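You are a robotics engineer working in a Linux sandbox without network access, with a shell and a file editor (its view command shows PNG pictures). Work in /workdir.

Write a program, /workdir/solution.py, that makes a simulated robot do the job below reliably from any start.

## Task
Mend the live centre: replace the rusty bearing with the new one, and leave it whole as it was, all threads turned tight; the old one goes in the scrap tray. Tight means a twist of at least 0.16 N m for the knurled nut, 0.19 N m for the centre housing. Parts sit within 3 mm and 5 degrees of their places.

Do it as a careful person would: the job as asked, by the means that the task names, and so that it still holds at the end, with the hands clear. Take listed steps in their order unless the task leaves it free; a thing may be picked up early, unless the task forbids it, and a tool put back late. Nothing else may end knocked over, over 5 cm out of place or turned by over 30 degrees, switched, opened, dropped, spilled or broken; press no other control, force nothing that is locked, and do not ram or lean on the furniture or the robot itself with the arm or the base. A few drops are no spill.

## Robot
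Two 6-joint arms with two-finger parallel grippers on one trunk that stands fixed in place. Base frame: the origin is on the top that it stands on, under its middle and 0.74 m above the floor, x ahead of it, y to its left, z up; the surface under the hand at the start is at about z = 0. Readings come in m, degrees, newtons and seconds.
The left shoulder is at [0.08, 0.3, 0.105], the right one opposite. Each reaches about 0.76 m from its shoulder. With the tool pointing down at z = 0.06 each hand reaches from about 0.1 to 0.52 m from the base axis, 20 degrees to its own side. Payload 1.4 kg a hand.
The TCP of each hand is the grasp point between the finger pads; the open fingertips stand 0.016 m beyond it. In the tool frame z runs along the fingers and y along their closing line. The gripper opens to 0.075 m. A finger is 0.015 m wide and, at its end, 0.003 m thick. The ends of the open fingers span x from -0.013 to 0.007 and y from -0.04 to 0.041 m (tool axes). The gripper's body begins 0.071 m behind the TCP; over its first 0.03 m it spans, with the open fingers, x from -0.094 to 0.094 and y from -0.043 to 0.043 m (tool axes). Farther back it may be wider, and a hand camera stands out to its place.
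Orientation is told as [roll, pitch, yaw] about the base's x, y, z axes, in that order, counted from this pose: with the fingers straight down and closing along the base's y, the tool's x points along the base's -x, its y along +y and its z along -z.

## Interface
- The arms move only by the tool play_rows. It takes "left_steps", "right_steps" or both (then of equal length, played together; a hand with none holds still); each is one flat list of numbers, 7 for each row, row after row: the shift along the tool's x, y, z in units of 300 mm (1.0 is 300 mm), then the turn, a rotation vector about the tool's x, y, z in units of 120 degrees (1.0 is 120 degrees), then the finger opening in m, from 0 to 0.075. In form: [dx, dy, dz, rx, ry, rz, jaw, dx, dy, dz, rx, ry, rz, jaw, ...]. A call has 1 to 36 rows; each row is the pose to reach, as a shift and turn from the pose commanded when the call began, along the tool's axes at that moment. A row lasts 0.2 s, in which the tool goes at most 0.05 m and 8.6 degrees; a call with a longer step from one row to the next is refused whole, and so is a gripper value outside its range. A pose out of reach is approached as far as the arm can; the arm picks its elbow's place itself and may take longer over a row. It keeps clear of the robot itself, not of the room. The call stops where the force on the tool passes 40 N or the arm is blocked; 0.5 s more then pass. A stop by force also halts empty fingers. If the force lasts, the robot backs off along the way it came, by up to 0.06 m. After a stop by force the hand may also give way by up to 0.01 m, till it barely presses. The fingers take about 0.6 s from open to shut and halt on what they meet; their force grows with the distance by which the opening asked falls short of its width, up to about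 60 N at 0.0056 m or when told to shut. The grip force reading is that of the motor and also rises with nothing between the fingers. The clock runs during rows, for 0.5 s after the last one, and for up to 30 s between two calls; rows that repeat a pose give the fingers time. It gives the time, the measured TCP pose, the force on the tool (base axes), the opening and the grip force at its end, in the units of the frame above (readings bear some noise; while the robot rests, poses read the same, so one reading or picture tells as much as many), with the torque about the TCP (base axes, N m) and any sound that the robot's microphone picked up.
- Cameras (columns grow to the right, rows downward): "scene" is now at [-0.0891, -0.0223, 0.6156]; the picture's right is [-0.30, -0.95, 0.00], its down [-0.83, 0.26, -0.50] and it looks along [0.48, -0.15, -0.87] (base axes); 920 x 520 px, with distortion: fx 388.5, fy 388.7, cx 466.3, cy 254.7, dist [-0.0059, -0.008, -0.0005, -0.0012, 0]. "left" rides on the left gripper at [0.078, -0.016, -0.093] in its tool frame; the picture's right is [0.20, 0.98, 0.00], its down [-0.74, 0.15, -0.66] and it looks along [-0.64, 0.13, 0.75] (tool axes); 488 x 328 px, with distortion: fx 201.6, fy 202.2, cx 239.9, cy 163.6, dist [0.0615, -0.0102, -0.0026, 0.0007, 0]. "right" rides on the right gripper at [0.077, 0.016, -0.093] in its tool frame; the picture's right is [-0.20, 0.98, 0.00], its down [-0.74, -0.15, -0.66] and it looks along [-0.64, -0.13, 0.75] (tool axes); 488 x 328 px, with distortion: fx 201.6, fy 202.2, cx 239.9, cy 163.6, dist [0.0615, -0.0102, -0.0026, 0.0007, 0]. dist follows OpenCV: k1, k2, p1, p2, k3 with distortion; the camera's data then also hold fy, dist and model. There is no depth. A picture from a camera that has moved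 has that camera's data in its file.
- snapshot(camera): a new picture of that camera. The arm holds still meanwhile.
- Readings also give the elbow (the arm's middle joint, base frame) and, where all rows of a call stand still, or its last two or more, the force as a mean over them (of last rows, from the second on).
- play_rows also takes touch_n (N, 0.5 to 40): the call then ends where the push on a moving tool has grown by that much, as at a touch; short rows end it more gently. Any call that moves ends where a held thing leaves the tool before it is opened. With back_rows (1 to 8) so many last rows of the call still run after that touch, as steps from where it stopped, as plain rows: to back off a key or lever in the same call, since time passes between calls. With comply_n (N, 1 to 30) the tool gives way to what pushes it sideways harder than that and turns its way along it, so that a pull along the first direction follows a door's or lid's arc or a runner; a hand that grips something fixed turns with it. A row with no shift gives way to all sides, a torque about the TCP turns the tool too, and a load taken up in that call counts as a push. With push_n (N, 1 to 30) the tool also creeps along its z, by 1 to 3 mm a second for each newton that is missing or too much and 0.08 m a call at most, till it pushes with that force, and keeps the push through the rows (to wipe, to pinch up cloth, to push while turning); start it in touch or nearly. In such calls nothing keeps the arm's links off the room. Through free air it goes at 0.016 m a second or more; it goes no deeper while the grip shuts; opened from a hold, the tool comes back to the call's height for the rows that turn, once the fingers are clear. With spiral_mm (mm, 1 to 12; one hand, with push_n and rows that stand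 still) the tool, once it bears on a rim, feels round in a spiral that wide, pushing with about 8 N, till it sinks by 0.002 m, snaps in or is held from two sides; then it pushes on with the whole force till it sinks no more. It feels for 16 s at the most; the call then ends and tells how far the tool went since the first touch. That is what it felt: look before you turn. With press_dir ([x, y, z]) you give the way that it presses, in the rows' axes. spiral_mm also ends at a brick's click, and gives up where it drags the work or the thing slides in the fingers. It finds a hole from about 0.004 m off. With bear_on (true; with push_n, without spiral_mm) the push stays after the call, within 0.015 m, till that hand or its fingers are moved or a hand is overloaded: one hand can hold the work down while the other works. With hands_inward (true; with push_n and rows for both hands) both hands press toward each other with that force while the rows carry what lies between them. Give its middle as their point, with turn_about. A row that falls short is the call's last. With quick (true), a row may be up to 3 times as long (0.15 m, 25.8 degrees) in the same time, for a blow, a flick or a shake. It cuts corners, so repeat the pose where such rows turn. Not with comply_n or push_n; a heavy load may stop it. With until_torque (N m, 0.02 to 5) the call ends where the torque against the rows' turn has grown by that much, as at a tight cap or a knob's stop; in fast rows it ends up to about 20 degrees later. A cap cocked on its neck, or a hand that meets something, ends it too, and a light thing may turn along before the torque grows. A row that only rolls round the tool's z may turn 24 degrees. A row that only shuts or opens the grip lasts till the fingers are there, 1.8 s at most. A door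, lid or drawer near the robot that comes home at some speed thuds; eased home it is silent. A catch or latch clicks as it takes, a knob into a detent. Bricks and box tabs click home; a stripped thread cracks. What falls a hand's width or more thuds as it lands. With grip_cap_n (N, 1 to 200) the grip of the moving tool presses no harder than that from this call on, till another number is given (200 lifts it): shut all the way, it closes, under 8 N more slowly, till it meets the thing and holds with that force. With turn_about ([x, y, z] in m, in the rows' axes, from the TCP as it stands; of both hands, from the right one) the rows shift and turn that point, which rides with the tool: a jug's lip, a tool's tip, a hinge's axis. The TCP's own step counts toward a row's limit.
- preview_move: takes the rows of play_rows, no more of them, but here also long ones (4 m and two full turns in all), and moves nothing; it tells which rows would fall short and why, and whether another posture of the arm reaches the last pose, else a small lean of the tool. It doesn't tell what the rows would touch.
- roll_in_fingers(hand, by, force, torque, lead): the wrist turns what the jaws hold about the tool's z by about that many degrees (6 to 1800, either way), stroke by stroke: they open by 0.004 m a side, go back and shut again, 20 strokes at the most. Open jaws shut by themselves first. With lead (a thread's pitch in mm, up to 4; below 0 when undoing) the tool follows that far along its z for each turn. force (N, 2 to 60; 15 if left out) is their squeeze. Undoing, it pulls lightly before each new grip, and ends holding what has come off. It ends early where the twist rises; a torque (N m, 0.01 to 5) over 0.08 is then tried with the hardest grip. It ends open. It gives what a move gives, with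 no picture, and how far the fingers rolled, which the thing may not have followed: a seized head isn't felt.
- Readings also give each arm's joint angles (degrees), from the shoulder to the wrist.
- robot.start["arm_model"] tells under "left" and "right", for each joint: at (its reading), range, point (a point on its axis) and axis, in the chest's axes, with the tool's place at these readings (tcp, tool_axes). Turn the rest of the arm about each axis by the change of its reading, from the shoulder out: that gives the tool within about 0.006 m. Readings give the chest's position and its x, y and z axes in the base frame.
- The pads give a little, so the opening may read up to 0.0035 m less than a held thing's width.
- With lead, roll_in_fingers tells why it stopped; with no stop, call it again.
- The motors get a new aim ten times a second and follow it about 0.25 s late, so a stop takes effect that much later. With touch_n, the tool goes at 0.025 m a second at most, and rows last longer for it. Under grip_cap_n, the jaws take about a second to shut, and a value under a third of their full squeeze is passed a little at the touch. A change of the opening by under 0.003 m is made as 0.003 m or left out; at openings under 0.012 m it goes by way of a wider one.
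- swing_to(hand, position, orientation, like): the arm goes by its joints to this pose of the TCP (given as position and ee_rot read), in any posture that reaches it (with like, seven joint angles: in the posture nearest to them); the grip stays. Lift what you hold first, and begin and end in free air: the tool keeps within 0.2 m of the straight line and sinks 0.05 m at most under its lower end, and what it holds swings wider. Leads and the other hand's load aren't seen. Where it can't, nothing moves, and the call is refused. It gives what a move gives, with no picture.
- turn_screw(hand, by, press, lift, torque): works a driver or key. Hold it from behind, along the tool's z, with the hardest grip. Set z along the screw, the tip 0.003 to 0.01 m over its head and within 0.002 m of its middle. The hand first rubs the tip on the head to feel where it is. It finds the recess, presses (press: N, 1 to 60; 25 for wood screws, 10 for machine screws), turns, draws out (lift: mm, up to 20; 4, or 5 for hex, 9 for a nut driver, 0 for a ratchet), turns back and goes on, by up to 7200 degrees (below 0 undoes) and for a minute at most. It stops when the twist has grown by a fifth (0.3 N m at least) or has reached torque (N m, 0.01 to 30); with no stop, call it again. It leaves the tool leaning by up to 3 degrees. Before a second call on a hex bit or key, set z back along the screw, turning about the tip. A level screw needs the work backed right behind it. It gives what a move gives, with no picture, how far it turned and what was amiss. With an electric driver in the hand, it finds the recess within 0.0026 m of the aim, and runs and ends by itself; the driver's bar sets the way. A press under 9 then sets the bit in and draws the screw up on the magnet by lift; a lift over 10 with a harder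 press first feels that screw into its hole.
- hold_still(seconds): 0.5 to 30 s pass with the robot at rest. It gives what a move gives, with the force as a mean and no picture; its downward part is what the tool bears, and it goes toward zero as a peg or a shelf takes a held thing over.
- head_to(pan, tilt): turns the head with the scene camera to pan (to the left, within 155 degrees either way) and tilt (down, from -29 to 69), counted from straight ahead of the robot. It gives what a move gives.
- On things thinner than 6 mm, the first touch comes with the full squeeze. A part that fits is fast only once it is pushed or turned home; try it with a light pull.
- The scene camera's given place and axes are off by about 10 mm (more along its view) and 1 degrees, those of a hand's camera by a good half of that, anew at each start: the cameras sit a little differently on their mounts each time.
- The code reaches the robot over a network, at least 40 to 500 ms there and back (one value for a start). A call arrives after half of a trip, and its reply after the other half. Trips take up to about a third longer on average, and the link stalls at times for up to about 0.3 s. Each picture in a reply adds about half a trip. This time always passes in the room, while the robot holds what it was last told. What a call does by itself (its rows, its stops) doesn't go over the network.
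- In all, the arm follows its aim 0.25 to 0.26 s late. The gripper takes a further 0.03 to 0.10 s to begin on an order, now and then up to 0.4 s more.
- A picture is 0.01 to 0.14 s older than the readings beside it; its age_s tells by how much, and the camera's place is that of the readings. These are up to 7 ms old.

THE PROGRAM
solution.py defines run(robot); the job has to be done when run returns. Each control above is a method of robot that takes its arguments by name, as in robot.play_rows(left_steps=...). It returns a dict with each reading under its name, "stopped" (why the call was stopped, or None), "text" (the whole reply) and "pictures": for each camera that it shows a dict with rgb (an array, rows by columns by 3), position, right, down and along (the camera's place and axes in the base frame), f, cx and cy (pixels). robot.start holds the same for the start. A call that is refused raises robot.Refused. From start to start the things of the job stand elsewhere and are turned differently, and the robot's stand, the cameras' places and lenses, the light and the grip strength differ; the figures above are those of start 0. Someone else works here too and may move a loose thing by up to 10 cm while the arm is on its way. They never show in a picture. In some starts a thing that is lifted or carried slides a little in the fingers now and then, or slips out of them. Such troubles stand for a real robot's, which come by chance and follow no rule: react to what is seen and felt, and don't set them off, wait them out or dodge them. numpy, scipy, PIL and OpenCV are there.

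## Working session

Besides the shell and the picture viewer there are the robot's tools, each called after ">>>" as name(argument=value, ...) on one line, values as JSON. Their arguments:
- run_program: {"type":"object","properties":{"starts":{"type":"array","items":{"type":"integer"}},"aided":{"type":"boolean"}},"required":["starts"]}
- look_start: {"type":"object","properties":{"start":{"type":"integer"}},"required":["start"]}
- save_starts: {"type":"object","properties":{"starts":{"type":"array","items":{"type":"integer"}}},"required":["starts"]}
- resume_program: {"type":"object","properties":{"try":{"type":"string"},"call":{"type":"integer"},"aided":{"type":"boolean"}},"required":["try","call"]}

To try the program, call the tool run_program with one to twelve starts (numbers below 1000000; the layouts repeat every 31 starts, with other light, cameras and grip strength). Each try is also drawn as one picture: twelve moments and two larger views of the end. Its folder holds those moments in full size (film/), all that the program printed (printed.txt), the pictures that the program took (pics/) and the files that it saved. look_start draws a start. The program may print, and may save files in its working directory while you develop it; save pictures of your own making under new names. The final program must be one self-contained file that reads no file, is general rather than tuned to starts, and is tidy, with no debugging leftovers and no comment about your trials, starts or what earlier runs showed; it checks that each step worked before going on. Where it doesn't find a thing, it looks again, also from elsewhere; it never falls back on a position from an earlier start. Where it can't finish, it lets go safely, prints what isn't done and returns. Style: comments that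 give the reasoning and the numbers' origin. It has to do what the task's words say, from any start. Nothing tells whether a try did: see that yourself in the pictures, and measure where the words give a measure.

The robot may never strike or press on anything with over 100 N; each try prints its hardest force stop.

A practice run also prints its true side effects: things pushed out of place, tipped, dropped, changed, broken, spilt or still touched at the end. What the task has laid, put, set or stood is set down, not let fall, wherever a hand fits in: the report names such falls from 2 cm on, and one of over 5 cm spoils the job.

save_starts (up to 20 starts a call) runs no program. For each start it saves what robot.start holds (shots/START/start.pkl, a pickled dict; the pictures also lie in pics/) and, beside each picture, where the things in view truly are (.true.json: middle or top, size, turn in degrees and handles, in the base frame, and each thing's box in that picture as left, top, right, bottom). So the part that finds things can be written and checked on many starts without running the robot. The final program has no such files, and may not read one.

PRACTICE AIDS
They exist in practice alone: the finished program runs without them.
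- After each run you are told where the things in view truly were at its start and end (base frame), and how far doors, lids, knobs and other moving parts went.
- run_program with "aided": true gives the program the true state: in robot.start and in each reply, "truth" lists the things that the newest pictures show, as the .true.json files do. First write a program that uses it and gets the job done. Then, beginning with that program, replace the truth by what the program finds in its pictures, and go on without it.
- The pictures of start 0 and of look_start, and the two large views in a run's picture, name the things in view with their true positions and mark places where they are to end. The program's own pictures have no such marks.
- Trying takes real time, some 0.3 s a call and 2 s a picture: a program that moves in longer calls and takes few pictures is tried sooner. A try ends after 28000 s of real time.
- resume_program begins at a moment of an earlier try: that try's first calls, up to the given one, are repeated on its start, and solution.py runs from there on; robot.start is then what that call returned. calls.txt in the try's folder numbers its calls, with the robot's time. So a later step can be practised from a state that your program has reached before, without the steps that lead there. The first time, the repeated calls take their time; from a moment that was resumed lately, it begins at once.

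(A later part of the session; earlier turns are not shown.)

```bash
cd /workdir; cat dev/src/c_space.py dev/src/e_things.py
```

```text
from b_arm import *


# ---------------------------------------------------------------- keeping clear

# Balls [x, y, z, radius] in the tool frame that cover the half-open fingers with their long heels,
# the gripper's body, the camera on its rod and the wrist (from the cameras' pictures of the hand).
# This is the right hand; the left one is its mirror image.
HAND = np.array([[x, side * y, z, r] for side in (-1, 1) for x, y, z, r in [
    (-0.002, 0.026, 0.010, 0.006), (-0.010, 0.026, -0.010, 0.015), (-0.036, 0.032, -0.038, 0.020),
    (-0.008, 0.038, -0.052, 0.020), (-0.072, 0.035, -0.056, 0.021), (-0.068, 0.016, -0.088, 0.027),
    (-0.016, 0.018, -0.080, 0.026)]]
    + [[-0.044, 0, -0.125, 0.032], [-0.044, 0, -0.170, 0.036], [0.086, 0.016, -0.103, 0.018], [0.04, 0.008, -0.112, 0.012]])
BULKY = np.flatnonzero(HAND[:, 2] < -0.05)  # the balls that must also stay off the table
ALONG_LINKS = np.maximum(0, 1 - np.abs(np.arange(0.5, 2.1, 0.25)[:, None] - np.arange(4)))
AMPLE = 0.03                                # more room than this is not sought


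def block(at, half=(0, 0), radius=0.0, top=0.0, yaw=0.0, lean=0.0, bottom=-1.0):
    """An obstacle: an upright box with rounded sides, whose front (-y) may lean back."""
    return np.array([at[0], at[1], yaw, *half, radius, bottom, top, lean])


def distances(points, blocks):
    """From each point (last axis but one) to each block (last axis)."""
    x, y, yaw, half_x, half_y, radius, bottom, top, lean = np.array(blocks, np.float32).T
    points = points.astype(np.float32)
    dx, dy, z = points[..., :1] - x, points[..., 1:2] - y, points[..., 2:]
    u, v = np.abs(dx * cosd(yaw) + dy * sind(yaw)) - half_x, dy * cosd(yaw) - dx * sind(yaw)
    v = np.maximum(v - half_y, z * sind(lean) - (v + half_y) * cosd(lean))
    beside = np.hypot(np.maximum(u, 0), np.maximum(v, 0)) - radius
    return np.hypot(np.maximum(beside, 0), np.maximum(np.maximum(z - top, bottom - z), 0))


def hand_balls(arm):
    return HAND * [1, -np.sign(arm.base[1]), 1, 1]


def self_clearance(arm, readings):
    """The robot refuses poses that bring the hand this near its pedestal, shoulder or upper arm."""
    chain, balls = arm.chain, hand_balls(arm)[:-1]      # the camera's thin rod does not count
    hand, bones = apply(chain.forward(readings), balls[:, :3]), chain.skeleton(readings)
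    hand_off, upper = hand - bones[..., :1, :], bones[..., 1:2, :] - bones[..., :1, :]
    along = np.clip((hand_off * upper).sum(-1, keepdims=True) / chain.links[0] ** 2, 0, 1)
    to_pedestal = distances(hand, [block(chain.base, radius=0.072, top=0.07)])[..., 0]
    nearest = np.minimum.reduce([to_pedestal, norm(hand_off) - 0.053, norm(hand_off - along * upper) - 0.032])
    return (nearest - balls[:, 3]).min(-1) - arm.berth


def body(arm, readings):
    """The centres and radii of the balls that cover the arm and what it holds."""
    q, balls = readings + arm.error, hand_balls(arm)
    if arm.held:
        balls = np.vstack([balls, np.c_[apply(arm.grasp, arm.held.balls[:, :3]), arm.held.balls[:, 3]]])
    bones = arm.chain.skeleton(q)
    # The motor of joint 5 stands out from the wrist, square to the last link.
    motor = bones[..., 3, :] + 0.85 * np.cross(bones[..., 3, :] - bones[..., 2, :], about(2, q[..., 0])[..., 1])
    centres = np.concatenate([apply(arm.chain.forward(q), balls[:, :3]), ALONG_LINKS @ bones, motor[..., None, :]], -2)
    return centres, np.r_[balls[:, 3], [0.04] * (len(ALONG_LINKS) + 1)]


def clearance(arm, poses, blocks, give=90):
    """The least room round the arm at each pose; -1 if out of reach or leaning by `give` to reach."""
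    readings = arm.joints(poses)
    centres, radii = body(arm, readings)
    room = (distances(centres, blocks).min(-1) - radii).min(-1)
    over_table = (centres[..., 2] - radii)[..., BULKY].min(-1)
    able = ((readings > arm.chain.limits[0] + 1.8) & (readings < arm.chain.limits[1] - 1.8)).all(-1)
    able &= readings[..., 2] + arm.error[2] > arm.chain.crook + 15      # a straight elbow cannot place the hand
    able &= (arm.chain.forward(readings + arm.error) * tool_frame(poses))[..., :3, 2].sum(-1) > cosd(give)
    return np.where(able, np.minimum.reduce([room, over_table, self_clearance(arm, readings)]), -1)


def placing(point, in_tool, yaw, tilt):
    """The poses that put a point of the tool frame at a point of the world."""
    R = tool_frame(stack(0, 0, 0, yaw, tilt))[..., :3, :3]
    return stack(*np.moveaxis(point - R @ in_tool, -1, 0), yaw, tilt)


def stances(arm, points, in_tool, blocks, tilts=(0,), yaws=np.arange(-110, 111, 5), give=3):
    """For each set of points (last axes: n by 3), the best [yaw, tilt] to visit them, and its room."""
    yaw, tilt = lattice(yaws, tilts).T
    absolute = arm.bearing_to(points[..., :1, :]) + yaw
    poses = placing(points[..., None, :, :], in_tool, absolute[..., None], tilt[:, None])
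    room = clearance(arm, poses, blocks, give).min(-1)
    # With room enough, an upright hand in line with the arm is the most exact.
    best = np.argmax(np.minimum(room, AMPLE) - 4e-5 * np.abs(yaw) - 4e-4 * np.abs(tilt - tilts[0]), -1)[..., None]
    return stack(*(np.take_along_axis(np.broadcast_to(v, room.shape), best, -1)[..., 0] for v in (absolute, tilt, room)))


def route(arm, goal, blocks, pace=1.0, keep_tilt=False):
    """Rows of poses from here to the goal by way of two corners, found by random search."""
    ahead = arm.chain.limits[:, 0].mean()

    def polar(pose):
        bearing = wrap(arm.bearing_to(pose) - ahead) + ahead
        return np.array([bearing, norm(pose[:2] - arm.base), pose[2], wrap(pose[3] - bearing), pose[4]])

    def paths(corners, n):
        knots = np.concatenate([np.broadcast_to(ends[:1], (len(corners), 1, 5)), corners,
                                np.broadcast_to(ends[1:], (len(corners), 1, 5))], 1)
        weights = np.maximum(0, 1 - np.abs(np.linspace(0, 3, 3 * n + 1)[:, None] - np.arange(4)))
        bearing, r, z, yaw, tilt = np.moveaxis(weights @ knots, -1, 0)
        poses = stack(arm.base[0] + r * cosd(bearing), arm.base[1] + r * sind(bearing), z, yaw + bearing, tilt)
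        room = clearance(arm, poses, blocks, 4 if keep_tilt else 90)
        steps = np.diff(poses, axis=1)
        # A row goes 0.055 m or 16 degrees in the open, less where it is tight.
        slow = np.clip(AMPLE / np.maximum(room[:, 1:], 1e-4), 1, 2.5)
        return poses, room, np.maximum(norm(steps[..., :3]) / 0.055, norm(steps[..., 3:]) / 16) * slow

    ends = np.array([polar(arm.pose), polar(goal)])
    best = np.linspace(*ends, 4)[1:3]
    spread = np.array([12, 0.05, 0.04, 30, 0 if keep_tilt else 8])
    tries = np.array([best] + [np.c_[ends[:, :2], np.maximum(ends[:, 2], z), ends[:, 3:]] for z in np.arange(0.06, 0.36, 0.03)])
    for scale in (1, 1.5, 0.6, 0.3, 2, 1, 0.5, 0.25):
        poses, room, rows = paths(tries, 10)
        floor = np.minimum(poses[:, 0, 2], poses[:, -1, 2])[:, None].clip(max=0.05)
        lack = np.maximum(1 - room / AMPLE, 0).clip(max=3) + 50 * np.maximum(floor - poses[..., 2], 0)
        k = np.argmin(rows.sum(1) + (3 * lack[:, 1:] ** 2 * (rows + 0.1)).sum(1))
        best, least = tries[k], min(room[k, 0], room[k, -1], AMPLE)
        if room[k].min() > least - 0.002 and (k == 0 or scale < 1) or room[k].min() > least / 2 and scale < 0.5:
            break
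        tries = best + RANDOM.normal(size=(120, 2, 5)) * spread * scale
        tries[0] = best
    poses, room, rows = (v[0] for v in paths(best[None], 30))
    if room.min() < min(room[0], room[-1], 0.002) - 0.002 or room[-1] < -0.5:
        raise Trouble("there is no clear way for the arm")
    clock = np.r_[0, np.cumsum(rows + 1e-6)] / pace
    n = int(clock[-1]) + 2
    speed = np.minimum(np.minimum(np.arange(n) + 1, n - np.arange(n) - 0.3), 2)     # eased at both ends
    return stack(*(np.interp(np.cumsum(speed) / speed.sum() * clock[-1], clock, column) for column in poses.T))
from d_vision import *


# ---------------------------------------------------------------- the things, as measured in pictures

PITCH = 0.0015                              # of both threads
SHAFT_TOP = 0.126
TIP = 0.016                                 # the fingertips stand this far beyond the TCP
PLATE, PLATE_TOP = (0.045, 0.062), 0.010
CLAMP, CLAMP_TOP = (0.026, 0.032), 0.034
TRAY, TRAY_TOP, TRAY_FLOOR = (0.065, 0.050), 0.025, 0.004
LEAFLET, LEAFLET_TOP, LEAFLET_LEAN = (0.210, 0.0755), 0.265, 29.5     # a sheet that leans back over its foot
LEAFLET_HEEL = 0.042                        # the foot goes this much farther back
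FOOT = (0.035, 0.100)                       # the plate under each arm
BORE = 0.008


@dataclass(eq=False)
class Part:
    """A ring of the stack.  Its frame is in the middle of its underside."""
    name: str
    radius: float
    height: float
    seat: float                             # the height of its underside when it is in place
    tint: tuple                             # of the band halfway across its top
    turns: float = 0                        # of its thread
    turned: float = 0                       # how many of them are undone
    mounted: bool = True                    # on the shaft
    spot: np.ndarray = None                 # where it was last seen on the table
    weight = 0.0

    @property
    def balls(self):
        return np.c_[circle(self.radius - 0.006, self.height / 2, 4), [0.007] * 4]

    @property
    def width(self):
        return 2 * self.radius

    def blocks(self, at):
        return [block(at, radius=self.radius, top=at[2] + self.height)]

    def shape(self, ground=TABLE, on_shaft=False):
        r, h = self.radius, self.height
        edges = [arc(r, 0, -80, 80, 14, ground), arc(r, h, 100, 260, 14, ground), arc(r, h, -80, 80, 8, ANY)]
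        if on_shaft:                        # the shaft hides the far side
            edges[1:2] = arc(r, h, 95, 130, 4, ANY), arc(r, h, -130, -95, 4, ANY)
        elif ground == ANY:
            edges.append(arc(BORE, h, 0, 340, 12, ANY))
        spots = circle((r + BORE) / 2, h, 12, -120, 120) if on_shaft else circle((r + BORE) / 2, h, 12)
        return Shape(lambda eye: np.vstack(edges), spots, self.tint, round=True)


class Housing(Part):
    weight = 7.5
    SHANK, BAND, SHOULDER = 0.011, (0.051, 0.079), 0.093

    @property
    def balls(self):
        return np.array([[0, 0, z, self.radius + 0.003] for z in (0.02, 0.05, 0.08)])

    @property
    def width(self):
        return 2 * self.SHANK

    def blocks(self, at):
        return [block(at, radius=self.radius, top=at[2] + self.SHOULDER), block(at, radius=self.SHANK, top=at[2] + self.height)]

    def shape(self, ground=TABLE, on_shaft=False):
        r, (low, high) = self.radius, self.BAND

        def outline(eye):
            return np.vstack([flanks(eye, r, low, high, 8, DARK), arc(r, low, -70, 70, 14, DARK, (0, -1)),
                              arc(r, high, -70, 70, 14, DARK, (0, 1)), arc(self.SHANK, self.height, 0, 330, 12, ANY),
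                              flanks(eye, self.SHANK, self.SHOULDER + 0.01, self.height, 8, ANY)])
        spots = np.vstack([circle(r, z, 5, -60, 60) for z in (low + 0.007, high - 0.007)])
        return Shape(outline, spots, self.tint, round=True)


def parts():
    """The housing, the rings from the top down as the leaflet shows them, and the new bearing."""
    return [Housing("centre housing", 0.0235, 0.156, 0.046, (-0.9, -0.2, 0), turns=3.3),
            Part("knurled nut", 0.015, 0.012, 0.115, (-0.7, -0.4, -0.05), turns=6.1),
            Part("green seal", 0.014, 0.008, 0.106, (-0.3, -0.6, 0.5)),
            Part("red bearing", 0.016, 0.009, 0.097, (0, 0.3, -0.3)),
            Part("distance ring", 0.012, 0.008, 0.089, (-0.8, -0.4, -0.05)),
            Part("thrust race", 0.016, 0.012, 0.077, (0.4, -0.3, -0.05)),
            Part("brass spacer", 0.013, 0.014, 0.063, (-0.1, 0.9, 0.15)),
            Part("rusty bearing", 0.0175, 0.011, 0.052, (-0.5, 0.6, -0.2)),
            Part("new bearing", 0.0175, 0.011, 0.052, (0, -0.75, -0.11), mounted=False)]


def fixture_outline(eye):
    """The dark plate and the bright top of the clamp, where the live centre does not hide them."""
    column = [block((0, 0), radius=0.026, top=0.14), block((0, 0), radius=0.013, top=0.2)]
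    clamp = block((0, 0), CLAMP, 0.002, CLAMP_TOP + 0.001)
    return np.vstack([unhidden(box_outline(eye, PLATE, PLATE_TOP, 0, 16, TABLE), eye, column + [clamp]),
                      unhidden(box_outline(eye, CLAMP, CLAMP_TOP, CLAMP_TOP, 10, LIGHT), eye, column)])


def on_leaflet(across, up):
    """A point of the leaflet's front, whose frame has its y pointing away from the reader."""
    return stack(across * LEAFLET[0], (2 * up - 1) * LEAFLET[1], up * LEAFLET_TOP)


def leaflet_outline(eye):
    edges = [straight(on_leaflet(-1, 0), on_leaflet(1, 0), (0, -1, 0), 24, TABLE, 0.02)]
    for side in (-1, 1):                    # seen from beyond its end, a side stands before the foot
        kind = LIGHT if side * eye[0] > LEAFLET[0] else TABLE
        edges.append(straight(on_leaflet(side, 0), on_leaflet(side, 0.55), (side, 0, 0), 12, kind))
    return np.vstack(edges)


def feet_outline(eye):
    """The robot's two foot plates, without the stretches that the arms hide."""
    edges = box_outline(eye, FOOT, 0.002, 0.002, 20, TABLE)
    edges = edges[(edges[:, 1] > 0.05) | (edges[:, 0] < -0.03) & (edges[:, 1] < -0.04)]
    edges[:, :2] += (0.06, -0.3)
    return np.vstack([edges, edges * [1, -1, 1, 1, -1, 1, 1, -1, 1, 1]])


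def finger_points(opening, side, points):
    """Points of a finger, given in mm with y counted from its pad."""
    return (np.array(points) / 1000 + [0, opening / 2, 0]) * [1, side, 1]


def fingers_outline(opening):
    edges = []
    for side in (-1, 1):
        tip, pad, heel, back, knee, root = finger_points(opening, side, [
            (5.1, 2.8, 16), (5.1, 0, 16), (-7.7, 0, 16), (-42.8, 1.5, -25), (5.1, 7.6, -10.9), (5.1, 21.9, -45)])
        out = np.array([0, side, 0])
        edges += [straight(tip, knee, out, 10, DARK), straight(knee, root, out, 14, DARK), straight(tip, pad, UP, 3, DARK, 0.35),
                  straight(pad, heel, -out, 4, DARK, 0.25), straight(heel, back, -out, 14, DARK)]
    return np.vstack(edges)


FINGER_HULLS = ([(5, 3, 16), (5, 0, 16), (-8, 0, 16), (5, 7.6, -11), (-43, 1.5, -25), (5, 0, -25)],
                [(5, 7.6, -11), (5, 0, -11), (-43, 1.5, -25), (6, 30, -60), (6, 0, -60), (-60, 3, -60)],
                [(-70, -40, -60), (-70, 20, -60), (10, 20, -60), (10, -40, -60), (20, 20, -100), (20, -40, -100)])
FIXTURE = Shape(fixture_outline, lattice([-0.03, 0, 0.03], [-0.052, 0.052], [PLATE_TOP]) * [0.8, 0.9, 1], (-0.7, -0.37, -0.08))
SCRAP_TRAY = Shape(lambda eye: box_outline(eye, np.subtract(TRAY, 0.0015), TRAY_TOP, 0.002, 10, TABLE),
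                   lattice([-0.048, 0, 0.048], [-0.034, 0, 0.034], [0.015]), (-0.3, 0.85, -0.15), (0.5, 0.35, 0.15))
LEAFLET_FRONT = Shape(leaflet_outline, on_leaflet(*lattice(np.linspace(-0.93, 0.93, 8), [0.03, 0.3, 0.65]).T), (0.35, -0.2, -0.05), (0.35, 0.13, 0.08))
```

```bash
cd /workdir; cat dev/src/d_vision.py; cat dev/hook.py
```

```text
from c_space import *


# ---------------------------------------------------------------- seeing

# What an outline point expects: any change, a darker or a lighter inside, or bare table outside.
ANY, DARK, LIGHT, TABLE = 0, 1, -1, 2
# A tint is the log of a colour over the table's, as lightness, red against blue, and green.
# Taken so, it is the same under every light and colour cast.
TINT_AXES = np.array([[1 / 3, 1 / 3, 1 / 3], [1, 0, -1], [-0.5, 1, -0.5]], np.float32)


def likeness(tints, tint, slack):
    return np.exp(-0.5 * (((tints - np.float32(tint)) / np.float32(slack)) ** 2).sum(-1))


class View:
    """A picture with the frame of its camera."""

    def __init__(self, picture):
        axes, _, turn = np.linalg.svd(np.array([picture[k] for k in ("right", "down", "along")], float).T)
        self.frame = frame(np.array(picture["position"], float), axes @ turn)
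        self.focal = np.array([picture["f"], picture.get("fy", picture["f"])])
        self.centre = np.array([picture["cx"], picture["cy"]])
        self.lens = picture.get("dist", [0] * 5)
        self.rgb = cv2.GaussianBlur(picture["rgb"].astype(np.float32), (0, 0), 0.6)
        self.tints = np.log(cv2.GaussianBlur(self.rgb, (0, 0), 0.6) + 8) @ TINT_AXES.T
        self.layers = np.dstack([self.tints, np.zeros_like(self.tints[..., 0])])    # fourth: is it table?
        self.open = np.ones(self.rgb.shape[:2], np.float32)                         # 0 behind the hand

    def pixels(self, points):
        """Where points of the camera's frame show."""
        depth = np.maximum(points[..., 2], 1e-3)
        x, y = points[..., 0] / depth, points[..., 1] / depth
        k1, k2, p1, p2, k3 = self.lens
        r = np.minimum(x * x + y * y, 3)
        gain = 1 + r * (k1 + r * (k2 + r * k3))
        return stack(x * gain + 2 * p1 * x * y + p2 * (r + 2 * x * x),
                     y * gain + 2 * p2 * x * y + p1 * (r + 2 * y * y)) * self.focal + self.centre

    def project(self, points):
        return self.pixels(apply(inverse(self.frame), points))

    def sample(self, image, pixels):
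        flat = pixels.reshape(-1, 2).astype(np.float32)
        rows = np.resize(flat, (len(flat) // 1000 + 1, 1000, 2))    # remap wants a picture's shape
        values = cv2.remap(image, rows, None, cv2.INTER_LINEAR, borderMode=cv2.BORDER_CONSTANT)
        return values.reshape(-1, *image.shape[2:])[:len(flat)].reshape(pixels.shape[:-1] + image.shape[2:])

    def shows(self, pixels):
        return self.sample(cv2.erode(self.open, np.ones((5, 5)), borderValue=0), pixels) > 0.5

    def hide(self, points):
        """Marks the hull of these points of the camera's frame as hidden."""
        cv2.fillConvexPoly(self.open, cv2.convexHull(self.pixels(points).clip(-4e3, 4e3).astype(np.int32)), 0)

    def learn_table(self, points):
        """Takes the table's colour from points of which most lie on it."""
        pixels = self.project(points)
        pixels = pixels[self.shows(pixels)]
        if len(pixels):
            self.layers[..., :3] = self.tints - np.median(self.sample(self.tints, pixels), 0)
            self.layers[..., 3] = likeness(self.layers[..., :3], (-0.15, -0.01, 0), (0.55, 0.10, 0.055))

    def outline(self, placed, edges):
        """The pixels of outline points and their outward normals in the picture."""
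        at, along, out = (self.pixels(apply(placed, edges[:, :3] + 1e-4 * step))
                          for step in (0, edges[:, 3:6], edges[:, 6:9]))
        normal = (along - at)[..., ::-1] * [1, -1]
        normal *= (np.sign(((out - at) * normal).sum(-1)) / (norm(normal) + 1e-12))[..., None]
        return at, normal

    def nearest_edges(self, at, normal, kind, reach):
        """How many pixels along each normal the best edge lies, and how strong it is."""
        t = np.arange(-reach - 1, reach + 1.01, 0.5)
        line, beside = at[:, None] + normal[:, None] * t[:, None], (normal[:, ::-1] * [1, -1])[:, None]
        profile = sum(self.sample(self.rgb, line + k * beside) for k in (-1, 0, 1)) / 3
        slope, t, kind = profile[:, 2:] - profile[:, :-2], t[2:-2], kind[:, None]
        rise = np.where(np.abs(kind) == 1, kind * slope.mean(-1), np.sqrt((slope ** 2).mean(-1)))
        before, peak, after = rise[:, :-2], rise[:, 1:-1], rise[:, 2:]
        merit = np.sqrt(np.maximum(peak, 0)) * np.exp(-(t / reach) ** 2) * (peak >= before) * (peak > after)
        best = np.arange(len(at)), merit.argmax(1)
        shift = t[best[1]] + 0.25 * (before - after)[best] / np.minimum((before - 2 * peak + after)[best], -1e-6)
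        found = (merit[best] > 0) & (peak[best] > 2.5)                  # grain stays below 2.5 grey levels
        return np.where(found, shift, 0), np.where(found, peak[best], 0)


def straight(a, b, out, n, kind, margin=0.08):
    """Outline points, as rows of place, direction, outward direction and kind."""
    a, b = np.array(a, float), np.array(b, float)
    return np.c_[a + (b - a) * np.linspace(margin, 1 - margin, n)[:, None], np.tile([*(b - a) / norm(b - a), *out, kind], (n, 1))]


def circle(radius, z, n, first=0, last=None):
    angles = np.linspace(first, first + 360 - 360 / n if last is None else last, n)
    return stack(radius * cosd(angles), radius * sind(angles), z)


def arc(radius, z, first, last, n, kind, out=(1, 0)):
    radial = circle(1, 0, n, first, last)
    return np.c_[radial * radius + z * UP, np.cross(UP, radial), radial * out[0] + UP * out[1], np.full(n, kind)]


def flanks(eye, radius, bottom, top, n, kind):
    angle = np.degrees(np.arccos(radius / max(norm(eye[:2]), radius)))
    return np.vstack([straight(e * radius + UP * bottom, e * radius + UP * top, e, n, kind)
                      for e in circle(1, 0, 2, -angle, angle)])


def box_outline(eye, half, top, bottom, n, kind):
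    """Against its ground a box shows the lower edges of its near sides and the upper of the others."""
    sides = []
    for k, out in enumerate(circle(1, 0, 4)):
        middle = out * half[k % 2] + UP * (bottom if eye @ out > half[k % 2] else top)
        along = np.cross(UP, out) * half[1 - k % 2]
        sides.append(straight(middle - along, middle + along, out, n, kind))
    return np.vstack(sides)


def unhidden(edges, eye, blocks):
    rays = edges[:, None, :3] + (eye - edges[:, None, :3]) * np.linspace(0.02, 0.6, 30)[:, None]
    return edges[distances(rays, blocks).min((1, 2)) > 0]


@dataclass
class Shape:
    """How a thing looks: its outline as seen from an eye point, and spots of a known tint."""
    outline: callable
    spots: np.ndarray = None
    tint: tuple = (0, 0, 0)
    slack: tuple = (0.5, 0.3, 0.15)
    round: bool = False

    def facing(self, placed):
        """A round thing's frame is turned so that its x points to the camera."""
        if not self.round:
            return placed
        eye = -(placed[..., None, :3, 3] @ placed[..., :3, :3])[..., 0, :]
        return placed @ frame(np.zeros(3), about(2, atand(eye[..., 1], eye[..., 0])))


@dataclass
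class Match:
    values: np.ndarray
    doubt: np.ndarray
    outline: float                          # the share of the outline that lies on an edge
    contrast: float                         # 1 if all of it parts the colours that it should
    colour: float                           # 1 if all spots have the right tint

    def __str__(self):  #DEV
        return f"[{self.merit:.2f}: o{self.outline:.2f} c{self.contrast:.2f} t{self.colour:.2f}] {np.round(self.values, 4).tolist()}"  #DEV
  #DEV
    @property
    def merit(self):
        return min(self.outline, 1.5 * self.contrast, 2 * self.colour)


def colour_score(view, shape, placed):
    if shape.spots is None:
        return np.ones(placed.shape[:-2])
    pixels = view.pixels(apply(placed, shape.spots))
    shown = view.shows(pixels)
    like = likeness(view.sample(view.layers, pixels)[..., :3], shape.tint, shape.slack)
    return (like * shown).sum(-1) / np.maximum(shown.sum(-1), len(shape.spots) / 2)


def contrast_score(view, edges, placed, gap):
    at, normal = view.outline(placed, edges)
    step = view.sample(view.layers, at + gap * normal) - view.sample(view.layers, at - gap * normal)
    kind, shown = edges[:, 9], view.shows(at)
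    score = np.select([kind == TABLE, kind == ANY], [step[..., 3] / 0.8, norm(step[..., :3]) / 0.5], kind * step[..., 0] / 0.5)
    return (score.clip(-1, 1) * shown).sum(-1) / np.maximum(shown.sum(-1), len(edges) / 2)


def match(view, shape, place, guess, doubt, gap=3.0, tries=600):
    """Fits a shape to the picture; place(values) gives its frames in the camera's.

    A random search within the doubt (a covariance, or deviations) finds it to a pixel or two;
    least squares on the nearest edges, weighed against the guess, then settles it.
    """
    doubt = np.diag(np.square(doubt)) if np.ndim(doubt) == 1 else doubt
    values, trust, root = np.array(guess, float), np.linalg.inv(doubt), np.linalg.cholesky(doubt)

    def edges_at(values):
        return shape.outline(inverse(shape.facing(place(values)))[:3, 3])

    for scale, share in ((1.3, 1), (0.5, 0.8), (0.2, 0.6)):
        some = values + scale * RANDOM.normal(size=(int(tries * share ** 2), len(values))) @ root.T
        some[0] = values
        placed = shape.facing(place(some))
        score = contrast_score(view, edges_at(values), placed, max(gap * share, 1.3)) + 0.5 * colour_score(view, shape, placed)
        values = some[np.argmax(score - 0.006 * ((some - guess) @ trust * (some - guess)).sum(1))]
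    for reach in (gap + 0.5, gap, 2, 1.5, 1.5):
        edges = edges_at(values)
        at, normal = view.outline(shape.facing(place(values)), edges)
        shown = view.shows(at)
        shift, strength = view.nearest_edges(at, normal, edges[:, 9], reach)
        # Neighbours err alike, so an outline counts as 40 points good to half a pixel.
        weight = shown * np.minimum(strength / 10, 1) / (1 + (shift / (0.25 * reach + 0.1)) ** 2) * 40 / len(edges) / 0.25
        steps = 1e-3 * np.sqrt(np.diag(doubt))
        shifted = view.pixels(apply(shape.facing(place(values + np.diag(steps))), edges[:, :3]))
        slopes = ((shifted - at) * normal).sum(-1) / steps[:, None]
        after = np.linalg.inv(slopes * weight @ slopes.T + trust)
        values = values + after @ (slopes * weight @ shift - trust @ (values - guess))
    placed, on_edge = shape.facing(place(values)), (np.abs(shift) < 0.8) & (strength > 0) & shown
    view.drawn = getattr(view, "drawn", []) + [(at[shown], on_edge[shown])]  #DEV
    return Match(values, after, on_edge.sum() / max(shown.sum(), len(edges) / 2),
                 float(contrast_score(view, edges, placed, gap)), float(colour_score(view, shape, placed)))


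def standing(view):
    """place() for things that stand upright at [x, y, z, yaw]."""
    return lambda v: inverse(view.frame) @ frame(v[..., :3], about(2, v[..., 3]))


def sweep(view, shape, places, doubt, gap=2.0, keep=3):
    """The best match among many [x, y, z, yaw]; they are sifted by colour, then by outline."""
    place, edges = standing(view), shape.outline(np.array([0.2 * shape.round, 0, 0.5]))
    ground = edges[edges[:, 9] == TABLE][::3]
    ground = ground[:, :3] + (0.006 + 1.5 * doubt[0]) * ground[:, 6:9]

    def sift(some):
        placed = shape.facing(place(some))
        around = view.sample(view.layers[..., 3], view.pixels(apply(placed, ground))).mean(-1) if len(ground) else 1
        return colour_score(view, shape, placed) * around

    colour = np.concatenate([sift(some) for some in np.array_split(places, len(places) // 20000 + 1)])
    order = np.argsort(-colour)[:2000]
    places = places[order]
    score = contrast_score(view, edges, shape.facing(place(places)), gap + 0.5) + colour[order]
    matches = []
    for _ in range(keep):
        best = places[np.argmax(score)]
        matches.append(match(view, shape, place, best, doubt, gap, tries=300))
        score[norm(places[:, :2] - best[:2]) < 0.02] = -9
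    return max(matches, key=lambda m: m.outline + m.contrast + 2 * m.colour)
# ---- development harness
import pickle as _pk, time as _time, traceback as _tb, copy as _copy
np.set_printoptions(precision=2,suppress=True,linewidth=220)
_OUT=[None]; _LAST={'clock':0,'n':0,'truth':None,'pic':0}
def say(*a):
    if _OUT[0] is None: _OUT[0]=open('out.txt','w')
    print(*a,file=_OUT[0],flush=True)
_print=print
def print(*a,**k):
    _print(*a,**k)
    if 'file' not in k: say('PRINT',*a)
def _pack(r):
    r=dict(r); r['pictures']={k:{**v,'rgb':cv2.imencode('.png',v['rgb'])[1]} for k,v in (r.get('pictures') or {}).items()}; return r
def _unpack(r):
    r=dict(r); r['pictures']={k:{**v,'rgb':cv2.imdecode(v['rgb'],-1)} for k,v in r['pictures'].items()}; return r
def truth(name):
    for t in _LAST['truth'] or []:
        if name in t['name']: return t
_VIEWS=[]
def keep_view(v,name):
    flush_views(); _VIEWS.append((v,f"v{_LAST['n']:03d}_{name}.jpg"))
def flush_views():
    import os,sys; sys.path.insert(0,'/workdir/dev'); import viz
    os.makedirs('views',exist_ok=True)
    while _VIEWS:
        v,n=_VIEWS.pop(); viz.save(viz.draw(v,2),'views/'+n)
def tint_of(view,shape,placed):
    px=view.pixels(apply(shape.facing(placed),shape.spots)); ok=view.shows(px)
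    return 'tint '+str(np.median(view.sample(view.layers,px)[ok],0)[:3]) if ok.any() else ''
def check_held(arm):
    key={'knurled nut':'nut','green seal':'seal','red bearing':'red','distance ring':'distance','thrust race':'thrust','brass spacer':'brass'}.get(arm.held.name,arm.held.name); t=truth(key)
    if t:
        M=arm.tool@arm.grasp; c=M[:3,3]+M[:3,2]*arm.held.height/2; say('  held est-true mm',(c-t['centre'])*1000,'tilt est',round(np.degrees(np.arccos(M[2,2])),1),'true',t['tilt'])
class Logged:
    def __init__(s,robot,write=True):
        s.robot=robot; s.start=robot.start; s.Refused=robot.Refused; s.f=open('log.pkl','wb') if write else None; s.keep('start',{},robot.start); s.seen={}
    def keep(s,name,kw,r):
        if s.f: _pk.dump((name,kw,_pack(r)),s.f); s.f.flush()
        if r.get('truth'): _LAST['truth']=r['truth']
    def __getattr__(s,name):
        def call(**kw):
            try: r=getattr(s.robot,name)(**kw)
            except s.Refused as e:
                say('   REFUSED',name,str(e)[:300])
                if s.f: _pk.dump((name,kw,{'refused':str(e),'pictures':{}}),s.f)
                raise
            s.keep(name,kw,r); _LAST['n']+=1; _LAST['clock']=r.get('clock',_LAST['clock'])
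            extra=[l for l in r['text'].split('\n') if l and not l.startswith(('left_','right_','clock','chest','head pan','truth','right joints allow','left joints allow','stops so far'))]
            side='left' if 'left_steps' in kw or kw.get('hand')=='left' else 'right'
            if name=='snapshot': say(f"    #{_LAST['n']} snapshot {kw['camera']}")
            elif side+'_position' in r: say(f"    #{_LAST['n']} t={r['clock']} {name[:5]} {side[0]} n={len(kw.get(side+'_steps',[]))//7} p={(np.array(r[side+'_position'])*1000).round(1).tolist()} e={r[side+'_ee_rot']} F={r[side+'_contact_force']} Tz={r[side+'_ft_torque'][2]} o={r[side+'_opening']} g={r[side+'_grip_force']}",extra or '')
            for t in r.get('truth') or []:
                if 'centre' in t:
                    v=(t['centre'],t.get('tilt')); o=s.seen.get(t['name'])
                    if o is None or np.abs(np.subtract(o[0],v[0])).max()>0.0011 or abs((o[1] or 0)-(v[1] or 0))>1:
                        s.seen[t['name']]=v; say(f"        T {t['name']} {t['centre']} tilt {t.get('tilt')} z {t.get('foot_top_z')}")
            return r
        return call
_run=run
def run(robot):
    t=_time.time(); c=_time.process_time()
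    try: _run(Logged(robot))
    except Exception: say(_tb.format_exc()); raise
    finally: flush_views(); say('END sim',_LAST['clock'],'calls',_LAST['n'],'real',round(_time.time()-t),'cpu',round(_time.process_time()-c))
```

```bash
cd /workdir; cat dev/src/f_bench.py
```

```text
from e_things import *


# ---------------------------------------------------------------- the bench: where things are

TIPS_POINT = np.array([-0.001, 0, TIP])     # between the fingertips, in the tool frame
TCP = np.zeros(3)
TILTS = (0, -10, 10, -20, 20, -30, 30)
SURE = 0.5                                  # the least merit of a match that is believed


class Bench:
    """Knows what stands where, looks for things, and takes the arms past them."""

    def __init__(self, robot):
        self.robot = robot
        self.arms = [Arm(robot, side) for side in ("left", "right")]
        self.parts = parts()
        self.housing, self.nut, *self.rings, self.rusty, self.new = self.parts
        self.fixture = self.tray = self.leaflet = None      # [x, y, z, yaw]
        self.arm = self.helper = self.free = self.wall = None
        self.stowed = set()

    # -- obstacles and ways

    def other(self, arm):
        return self.arms[arm is self.arms[0]]

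    def blocks(self, arm, without=()):
        other = self.other(arm)
        found = [block((0, 0), radius=0.052, top=0.05), block((0, 0), radius=0.036, top=0.8),      # the mast
                 block(other.base - [0.06, 0], (0.06, 0), 0.055, 0.7),                             # the folded arm
                 block(other.base + [0.1, 0], (0.12, 0), 0.09, 0.7, bottom=0.35),
                 block(self.fixture, PLATE, 0, PLATE_TOP, self.fixture[3]),
                 block(self.fixture, CLAMP, 0, CLAMP_TOP, self.fixture[3]),
                 block(self.leaflet, LEAFLET, 0, LEAFLET_TOP, self.leaflet[3], LEAFLET_LEAN), self.wall]
        if self.tray is not None and "tray" not in without:
            found.append(block(self.tray, TRAY, 0, TRAY_TOP, self.tray[3]))
        if "shaft" not in without:
            found += [block(self.fixture, radius=0.022, top=0.052), block(self.fixture, radius=BORE, top=SHAFT_TOP)]
        for part in self.parts:
            at = self.place_of(part)
            if at is not None and part not in without and not (part.mounted and "shaft" in without):
                found += part.blocks(at)
        return found

    def place_of(self, part):
        if any(arm.held is part for arm in self.arms):
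            return None
        return self.on_axis(part.seat + part.turned * PITCH) if part.mounted else part.spot

    def on_axis(self, z):
        return np.r_[self.fixture[:2], z]

    def stance(self, arm, points, in_tool, without=(), **options):
        yaw, tilt, room = stances(arm, np.array(points), in_tool, self.blocks(arm, without), **options)
        say(f"  stance yaw_rel {wrap(yaw-arm.bearing_to(np.array(points[0]))):.0f} tilt {tilt:.0f} room {room*1000:.0f}")  #DEV
        if room < 0:
            raise Trouble("the hand has no room there")
        return yaw, tilt

    def go(self, arm, pose, **options):
        """Takes one arm to a pose, once the other is out of its way."""
        self.stow(self.other(arm))
        self.stowed.discard(arm)
        self.travel(arm, pose, **options)

    def travel(self, arm, pose, **options):
        heavy = arm.held is self.housing    # it would swing in the fingers if it were tipped or hurried
        arm.follow(route(arm, pose, self.blocks(arm), 0.6 if heavy else 1.0, heavy), **options)
        self.check_hold(arm)
        if norm(arm.pose[:3] - pose[:3]) > 0.015:
            raise Trouble("the arm was stopped on its way")

    def check_hold(self, arm):
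        if arm.held and not arm.has(arm.held):
            raise Trouble(f"the {arm.held.name} slipped out")

    def stow(self, *arms):
        """Folds arms up and back, over their own feet and out of the head camera's view."""
        for arm in (a for a in arms if a not in self.stowed):
            # Never turned outward: there it would hide the table, or meet a wall.
            inward = -np.sign(arm.base[1])
            bearing = inward * np.clip(inward * arm.bearing_to(arm.pose), 0, 15)
            self.travel(arm, np.r_[arm.base + 0.22 * about(2, bearing)[:2, 0], 0.41, bearing, 65], jaw=min(arm.jaw, 0.04), rest=1)
            self.stowed.add(arm)

    # -- pictures

    def head_view(self, picture):
        """The robot's own feet show how the head camera truly sits."""
        view = View(picture)
        view.learn_table(np.vstack([circle(r, 0, 25, -110, 110) for r in (0.07, 0.085, 0.1)]))     # round the mast
        for arm in self.arms:
            for centre, radius in zip(*body(arm, arm.q)):
                view.hide(apply(inverse(view.frame), centre + 0.7 * radius * lattice(*[[-1, 1]] * 3)))
        told = view.frame
        feet = match(view, Shape(feet_outline), lambda x: inverse(told @ nudge(x)), np.zeros(6),
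                     [0.008, 0.008, 0.014, 0.014, 0.014, 0.014], gap=4, tries=2500)
        say("  feet", feet)  #DEV
        if feet.merit > SURE:
            view.frame = told @ nudge(feet.values)
        keep_view(view, "head")  #DEV
        return view

    def head_look(self, pan=0):
        self.robot.head_to(pan=pan, tilt=62)
        return self.head_view(self.robot.snapshot(camera="scene")["pictures"]["scene"])

    def survey(self):
        """A head picture of the whole table."""
        self.stow(*self.arms)
        return self.head_look()

    def look(self, arm):
        picture = self.robot.snapshot(camera=arm.side)["pictures"][arm.side]
        view = View(picture)
        # The joints may have crept since the last reply; the picture tells where they stood.
        arm.q = arm.chain.joints(view.frame @ inverse(arm.told_camera))
        view.frame, to_camera = arm.tool @ arm.camera, inverse(arm.camera)
        for side in (-1, 1):
            for hull in FINGER_HULLS:
                view.hide(apply(to_camera, finger_points(arm.opening, side, hull)))
        near = self.free[norm(self.free[:, :2] - view.frame[:2, 3]).argsort()[:300]]
        view.learn_table(near)
        keep_view(view, arm.side)  #DEV
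        return view

    def find_camera(self, arm, picture, opening):
        """The fingers' outline shows how the hand camera truly sits on the gripper."""
        view, edges = View(picture), fingers_outline(opening)
        told = arm.told_camera = inverse(arm.chain.forward(arm.q)) @ view.frame
        fingers = match(view, Shape(lambda eye: edges), lambda x: inverse(told @ nudge(x)), np.zeros(6),
                        [0.004, 0.004, 0.008, 0.006, 0.006, 0.006], gap=4, tries=3000)
        say("  fingers", arm.side, fingers)  #DEV
        arm.camera = told @ nudge(fingers.values)
        return fingers.outline > 0.7

    def sight_fixture(self, arm):
        """Looks, and corrects the arm's joint offsets by where the fixture shows."""
        view = self.look(arm)
        clear = view.open.copy()
        if arm.held:
            view.hide(apply(inverse(arm.camera) @ arm.grasp, np.r_[circle(arm.held.radius, 0, 12), circle(arm.held.radius, arm.held.height, 12)]))
        fixture = frame(self.fixture[:3], about(2, self.fixture[3]))
        for widen in (1, 5):
            seen = match(view, FIXTURE, lambda e: inverse(arm.chain.forward(arm.q + e) @ arm.camera) @ fixture, arm.error,
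                         arm.doubt + np.diag((widen * arm.DRIFT) ** 2), gap=4, tries=3000 if widen > 1 or arm.doubt.max() > 1 else 400)
            if seen.merit > SURE and seen.outline > 0.7:
                before = arm.pose  #DEV
                arm.error, arm.doubt = seen.values, seen.doubt
                say("  fixture", seen, "shift", (arm.pose - before) * [1e3, 1e3, 1e3, 1, 1])  #DEV
                view.frame, view.open = arm.tool @ arm.camera, clear
                return view
            say("  fixture NOT SEEN", seen)  #DEV
        raise Trouble("the fixture does not show in the hand camera")

    def sight_held(self, arm, view):
        """Measures how the held part sits: it may have slid along the pads or swung between them."""
        seen = match(view, arm.held.shape(ANY), lambda x: inverse(arm.camera) @ arm.grasp @ nudge(x), np.zeros(6),
                     [0.003, 0.0005, 0.003, 0.01, 0.07, 0.001], tries=1200)
        say("  held", arm.held.name, seen, tint_of(view, arm.held.shape(ANY), inverse(arm.camera) @ arm.grasp @ nudge(seen.values)))  #DEV
        if seen.merit > SURE:
            arm.grasp = arm.grasp @ nudge(seen.values)
        say("  grasp", arm.grasp[:3, 3] * 1000, "level at", round(level_tilt(arm), 1))  #DEV
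        check_held(arm)  #DEV
        return seen.merit > SURE

    def sight_mounted(self, part, view, z):
        """The height of a part on the shaft, or None if it does not show about there."""
        seen = match(view, part.shape(ANY, on_shaft=True), standing(view), [*self.on_axis(z), 0], [0.0007, 0.0007, 0.003, 1])
        say("  mounted", part.name, seen, tint_of(view, part.shape(ANY, on_shaft=True), standing(view)(seen.values)))  #DEV
        return seen.values[2] if seen.merit > SURE else None

    # -- finding things

    def map_table(self):
        for arm in self.arms:
            self.find_camera(arm, self.robot.start["pictures"][arm.side], arm.opening)
        # The hands start close to the leaflet, so it is found before they move.
        if not (self.spy_work(self.head_view(self.robot.start["pictures"]["scene"]))
                or any(self.spy_work(self.head_look(pan)) for pan in (0, 25, -25, 50, -50))):
            raise Trouble("the live centre or its leaflet is not to be seen")
        # The plate lies square to the wall, which is somewhere behind the leaflet and both hands.
        out = about(2, self.fixture[3])[:, 0]
        out = out * np.sign(out @ (self.leaflet[:3] - self.fixture[:3]))
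        corners = apply(frame(self.leaflet[:3], about(2, self.leaflet[3])), stack([-LEAFLET[0], LEAFLET[0]], LEAFLET[1] + LEAFLET_HEEL, 0))
        depth = max((corners @ out).max(), *((body(arm, arm.q)[0] @ out).max() + 0.06 for arm in self.arms))
        self.wall = block(out * (depth + 0.5), (0.5, 2), 0, 2, self.fixture[3])
        self.arm, self.helper = sorted(self.arms, key=lambda arm: norm(arm.base - self.fixture[:2]))
        view = self.survey()
        self.spy_work(view)
        # Parts are put only where 45 mm round about is bare table.
        spots = lattice(np.arange(-0.15, 0.5, 0.015), np.arange(-0.75, 0.75, 0.015), [0])
        around = np.vstack([circle(r, 0, 12) for r in (0.01, 0.028, 0.045)])
        self.free = spots[view.sample(view.layers[..., 3], view.project(spots[:, None] + around)).min(1) > 0.55]
        self.spy_tray(view)
        self.spy(self.new, view)

    def spy_work(self, view):
        """Finds the fixture and the leaflet, anywhere in front of the robot."""
        places = lattice(np.arange(-0.15, 0.55, 0.008), np.arange(-0.7, 0.7, 0.008), [0], np.arange(0, 180, 15))
        fixture = sweep(view, FIXTURE, places, [0.004, 0.004, 0.001, 5], gap=2.5)
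        places = lattice(np.arange(0.15, 0.65, 0.012), np.arange(-0.5, 0.5, 0.025), [0], np.arange(-170, 11, 4))
        leaflet = sweep(view, LEAFLET_FRONT, places, [0.012, 0.02, 0.001, 3], gap=3.5)
        say("  fixture", fixture, "\n  leaflet", leaflet)  #DEV
        if min(fixture.merit, leaflet.merit) > SURE:
            self.fixture, self.leaflet = fixture.values * [1, 1, 0, 1], leaflet.values * [1, 1, 0, 1]
        return min(fixture.merit, leaflet.merit) > SURE

    def spy_tray(self, view):
        places = lattice(np.arange(-0.1, 0.65, 0.012), np.arange(-0.75, 0.75, 0.012), [0], np.arange(0, 180, 15))
        seen = sweep(view, SCRAP_TRAY, places, [0.008, 0.008, 0.004, 7], gap=4)
        say("  tray", seen)  #DEV
        if seen.colour > 0.55 and seen.outline > 0.4:
            self.tray = seen.values
            return True
        return False

    def spy(self, part, view):
        """Searches all that a picture shows of the table, but for the places of the other parts."""
        places = lattice(np.arange(-0.2, 0.6, 0.004), np.arange(-0.8, 0.8, 0.004), [0], [0])
        places = places[view.shows(view.project(places[:, :3] + part.height / 2 * UP))]
        for other in self.parts:
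            if other is not part and other.spot is not None:
                places = places[norm(places[:, :2] - other.spot[:2]) > 0.02]
        far = view.frame[2, 3] > 0.5
        seen = sweep(view, part.shape(), places, [0.003, 0.003, 0.001 if far else 0.004, 1], gap=1.5 if far else 2.5)
        say("  spy", part.name, seen, tint_of(view, part.shape(), standing(view)(seen.values)))  #DEV
        if seen.merit > SURE:
            part.spot = seen.values[:3]
        return seen.merit > SURE

    def search(self, spy, name, near):
        """Looks with the hand from here, with the head, and with the hand from all over the table."""
        print(f"Looking for the {name}.")
        for arm in self.arms:
            if arm not in self.stowed and spy(self.look(arm)):
                return
        if spy(self.survey()):
            return
        posts = lattice(np.arange(-0.08, 0.4, 0.14), np.arange(-0.63, 0.7, 0.14), [0.16])
        posts = posts[norm(posts[:, None] - self.free)[:, :].min(1) < 0.175]
        for post in posts[norm(posts[:, :2] - near[:2]).argsort()][:10]:
            try:
                self.go(self.arm, placing(post, TCP, *self.stance(self.arm, [post], TCP, give=20)), rest=1)
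            except Trouble:
                continue
            if spy(self.look(self.arm)):
                return
        raise Trouble(f"the {name} is not to be found")

    # -- choosing places

    def free_spots(self, arms, apart):
        spots = self.free
        for arm in arms:
            spots = spots[np.abs(norm(spots[:, :2] - arm.base) - 0.28) < 0.13]
            spots = spots[distances(spots + 0.001 * UP, self.blocks(arm)).min(1) > apart]
        return spots

    def ring_spots(self, arms, count=1):
        """The handiest free spots: near the fixture, with room to put a ring and take it again."""
        spots = self.free_spots(arms, 0.045)
        spots = spots[norm(spots - self.fixture[:3]).argsort()][:150]
        room = np.min([stances(arm, spots[:, None] + np.outer([0.002, 0.04], UP), TIPS_POINT, self.blocks(arm),
                               yaws=np.arange(-60, 61, 30))[:, 2] for arm in arms], 0)
        cost = norm(spots - self.fixture[:3]) + 8 * np.maximum(AMPLE - room, 0)
        chosen = []
        for k in cost.argsort():
            if len(chosen) < count and room[k] > 0.005 and all(norm(spots[k] - c) > 0.06 for c in chosen):
                chosen.append(spots[k])
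        if not chosen:
            raise Trouble("there is no free place on the table")
        return chosen

    def housing_spot(self, arm, tilt):
        """The housing topples at a touch, so it goes where the arm will keep farthest from it."""
        held, arm.held = arm.held, None
        ends = self.ring_spots([arm], 7) + [p[:3] for p in (self.tray, self.new.spot) if p is not None]
        ways = np.linspace(self.on_axis(0.16), np.array(ends) + 0.02 * UP, 6)
        poses = stack(*np.moveaxis(ways, -1, 0), arm.bearing_to(ways), 0).reshape(-1, 5)
        swing = stack(*self.on_axis(0.13), arm.bearing_to(self.fixture) + np.linspace(-120, 120, 12), 0)
        centres, radii = body(arm, arm.joints(np.r_[poses, swing]))
        arm.held = held
        spots = self.free_spots([arm], 0.07)
        spare = np.array([(distances(centres, self.housing.blocks(spot)).min(-1) - radii).min(-1) for spot in spots]).clip(max=0.07)
        room = stances(arm, spots[:, None] + np.outer([0, 0.06], UP), arm.grasp[:3, 3], self.blocks(arm), tilts=(tilt,), yaws=np.arange(-40, 41, 20))[:, 2]
        score = 3 * room.clip(max=0.02) + spare.min(1) + 2 * spare.mean(1) - 0.04 * norm(spots - self.fixture[:3])
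        if not len(spots) or room[score.argmax()] < 0:
            raise Trouble("there is no free place for the housing")
        say("  housing spot", spots[score.argmax()], room[score.argmax()], spare[score.argmax()].min())  #DEV
        return spots[score.argmax()]


def level_tilt(arm):
    """The tilt of the tool at which the held part is level."""
    return float(atand(-arm.grasp[0, 2], -arm.grasp[2, 2]))
```

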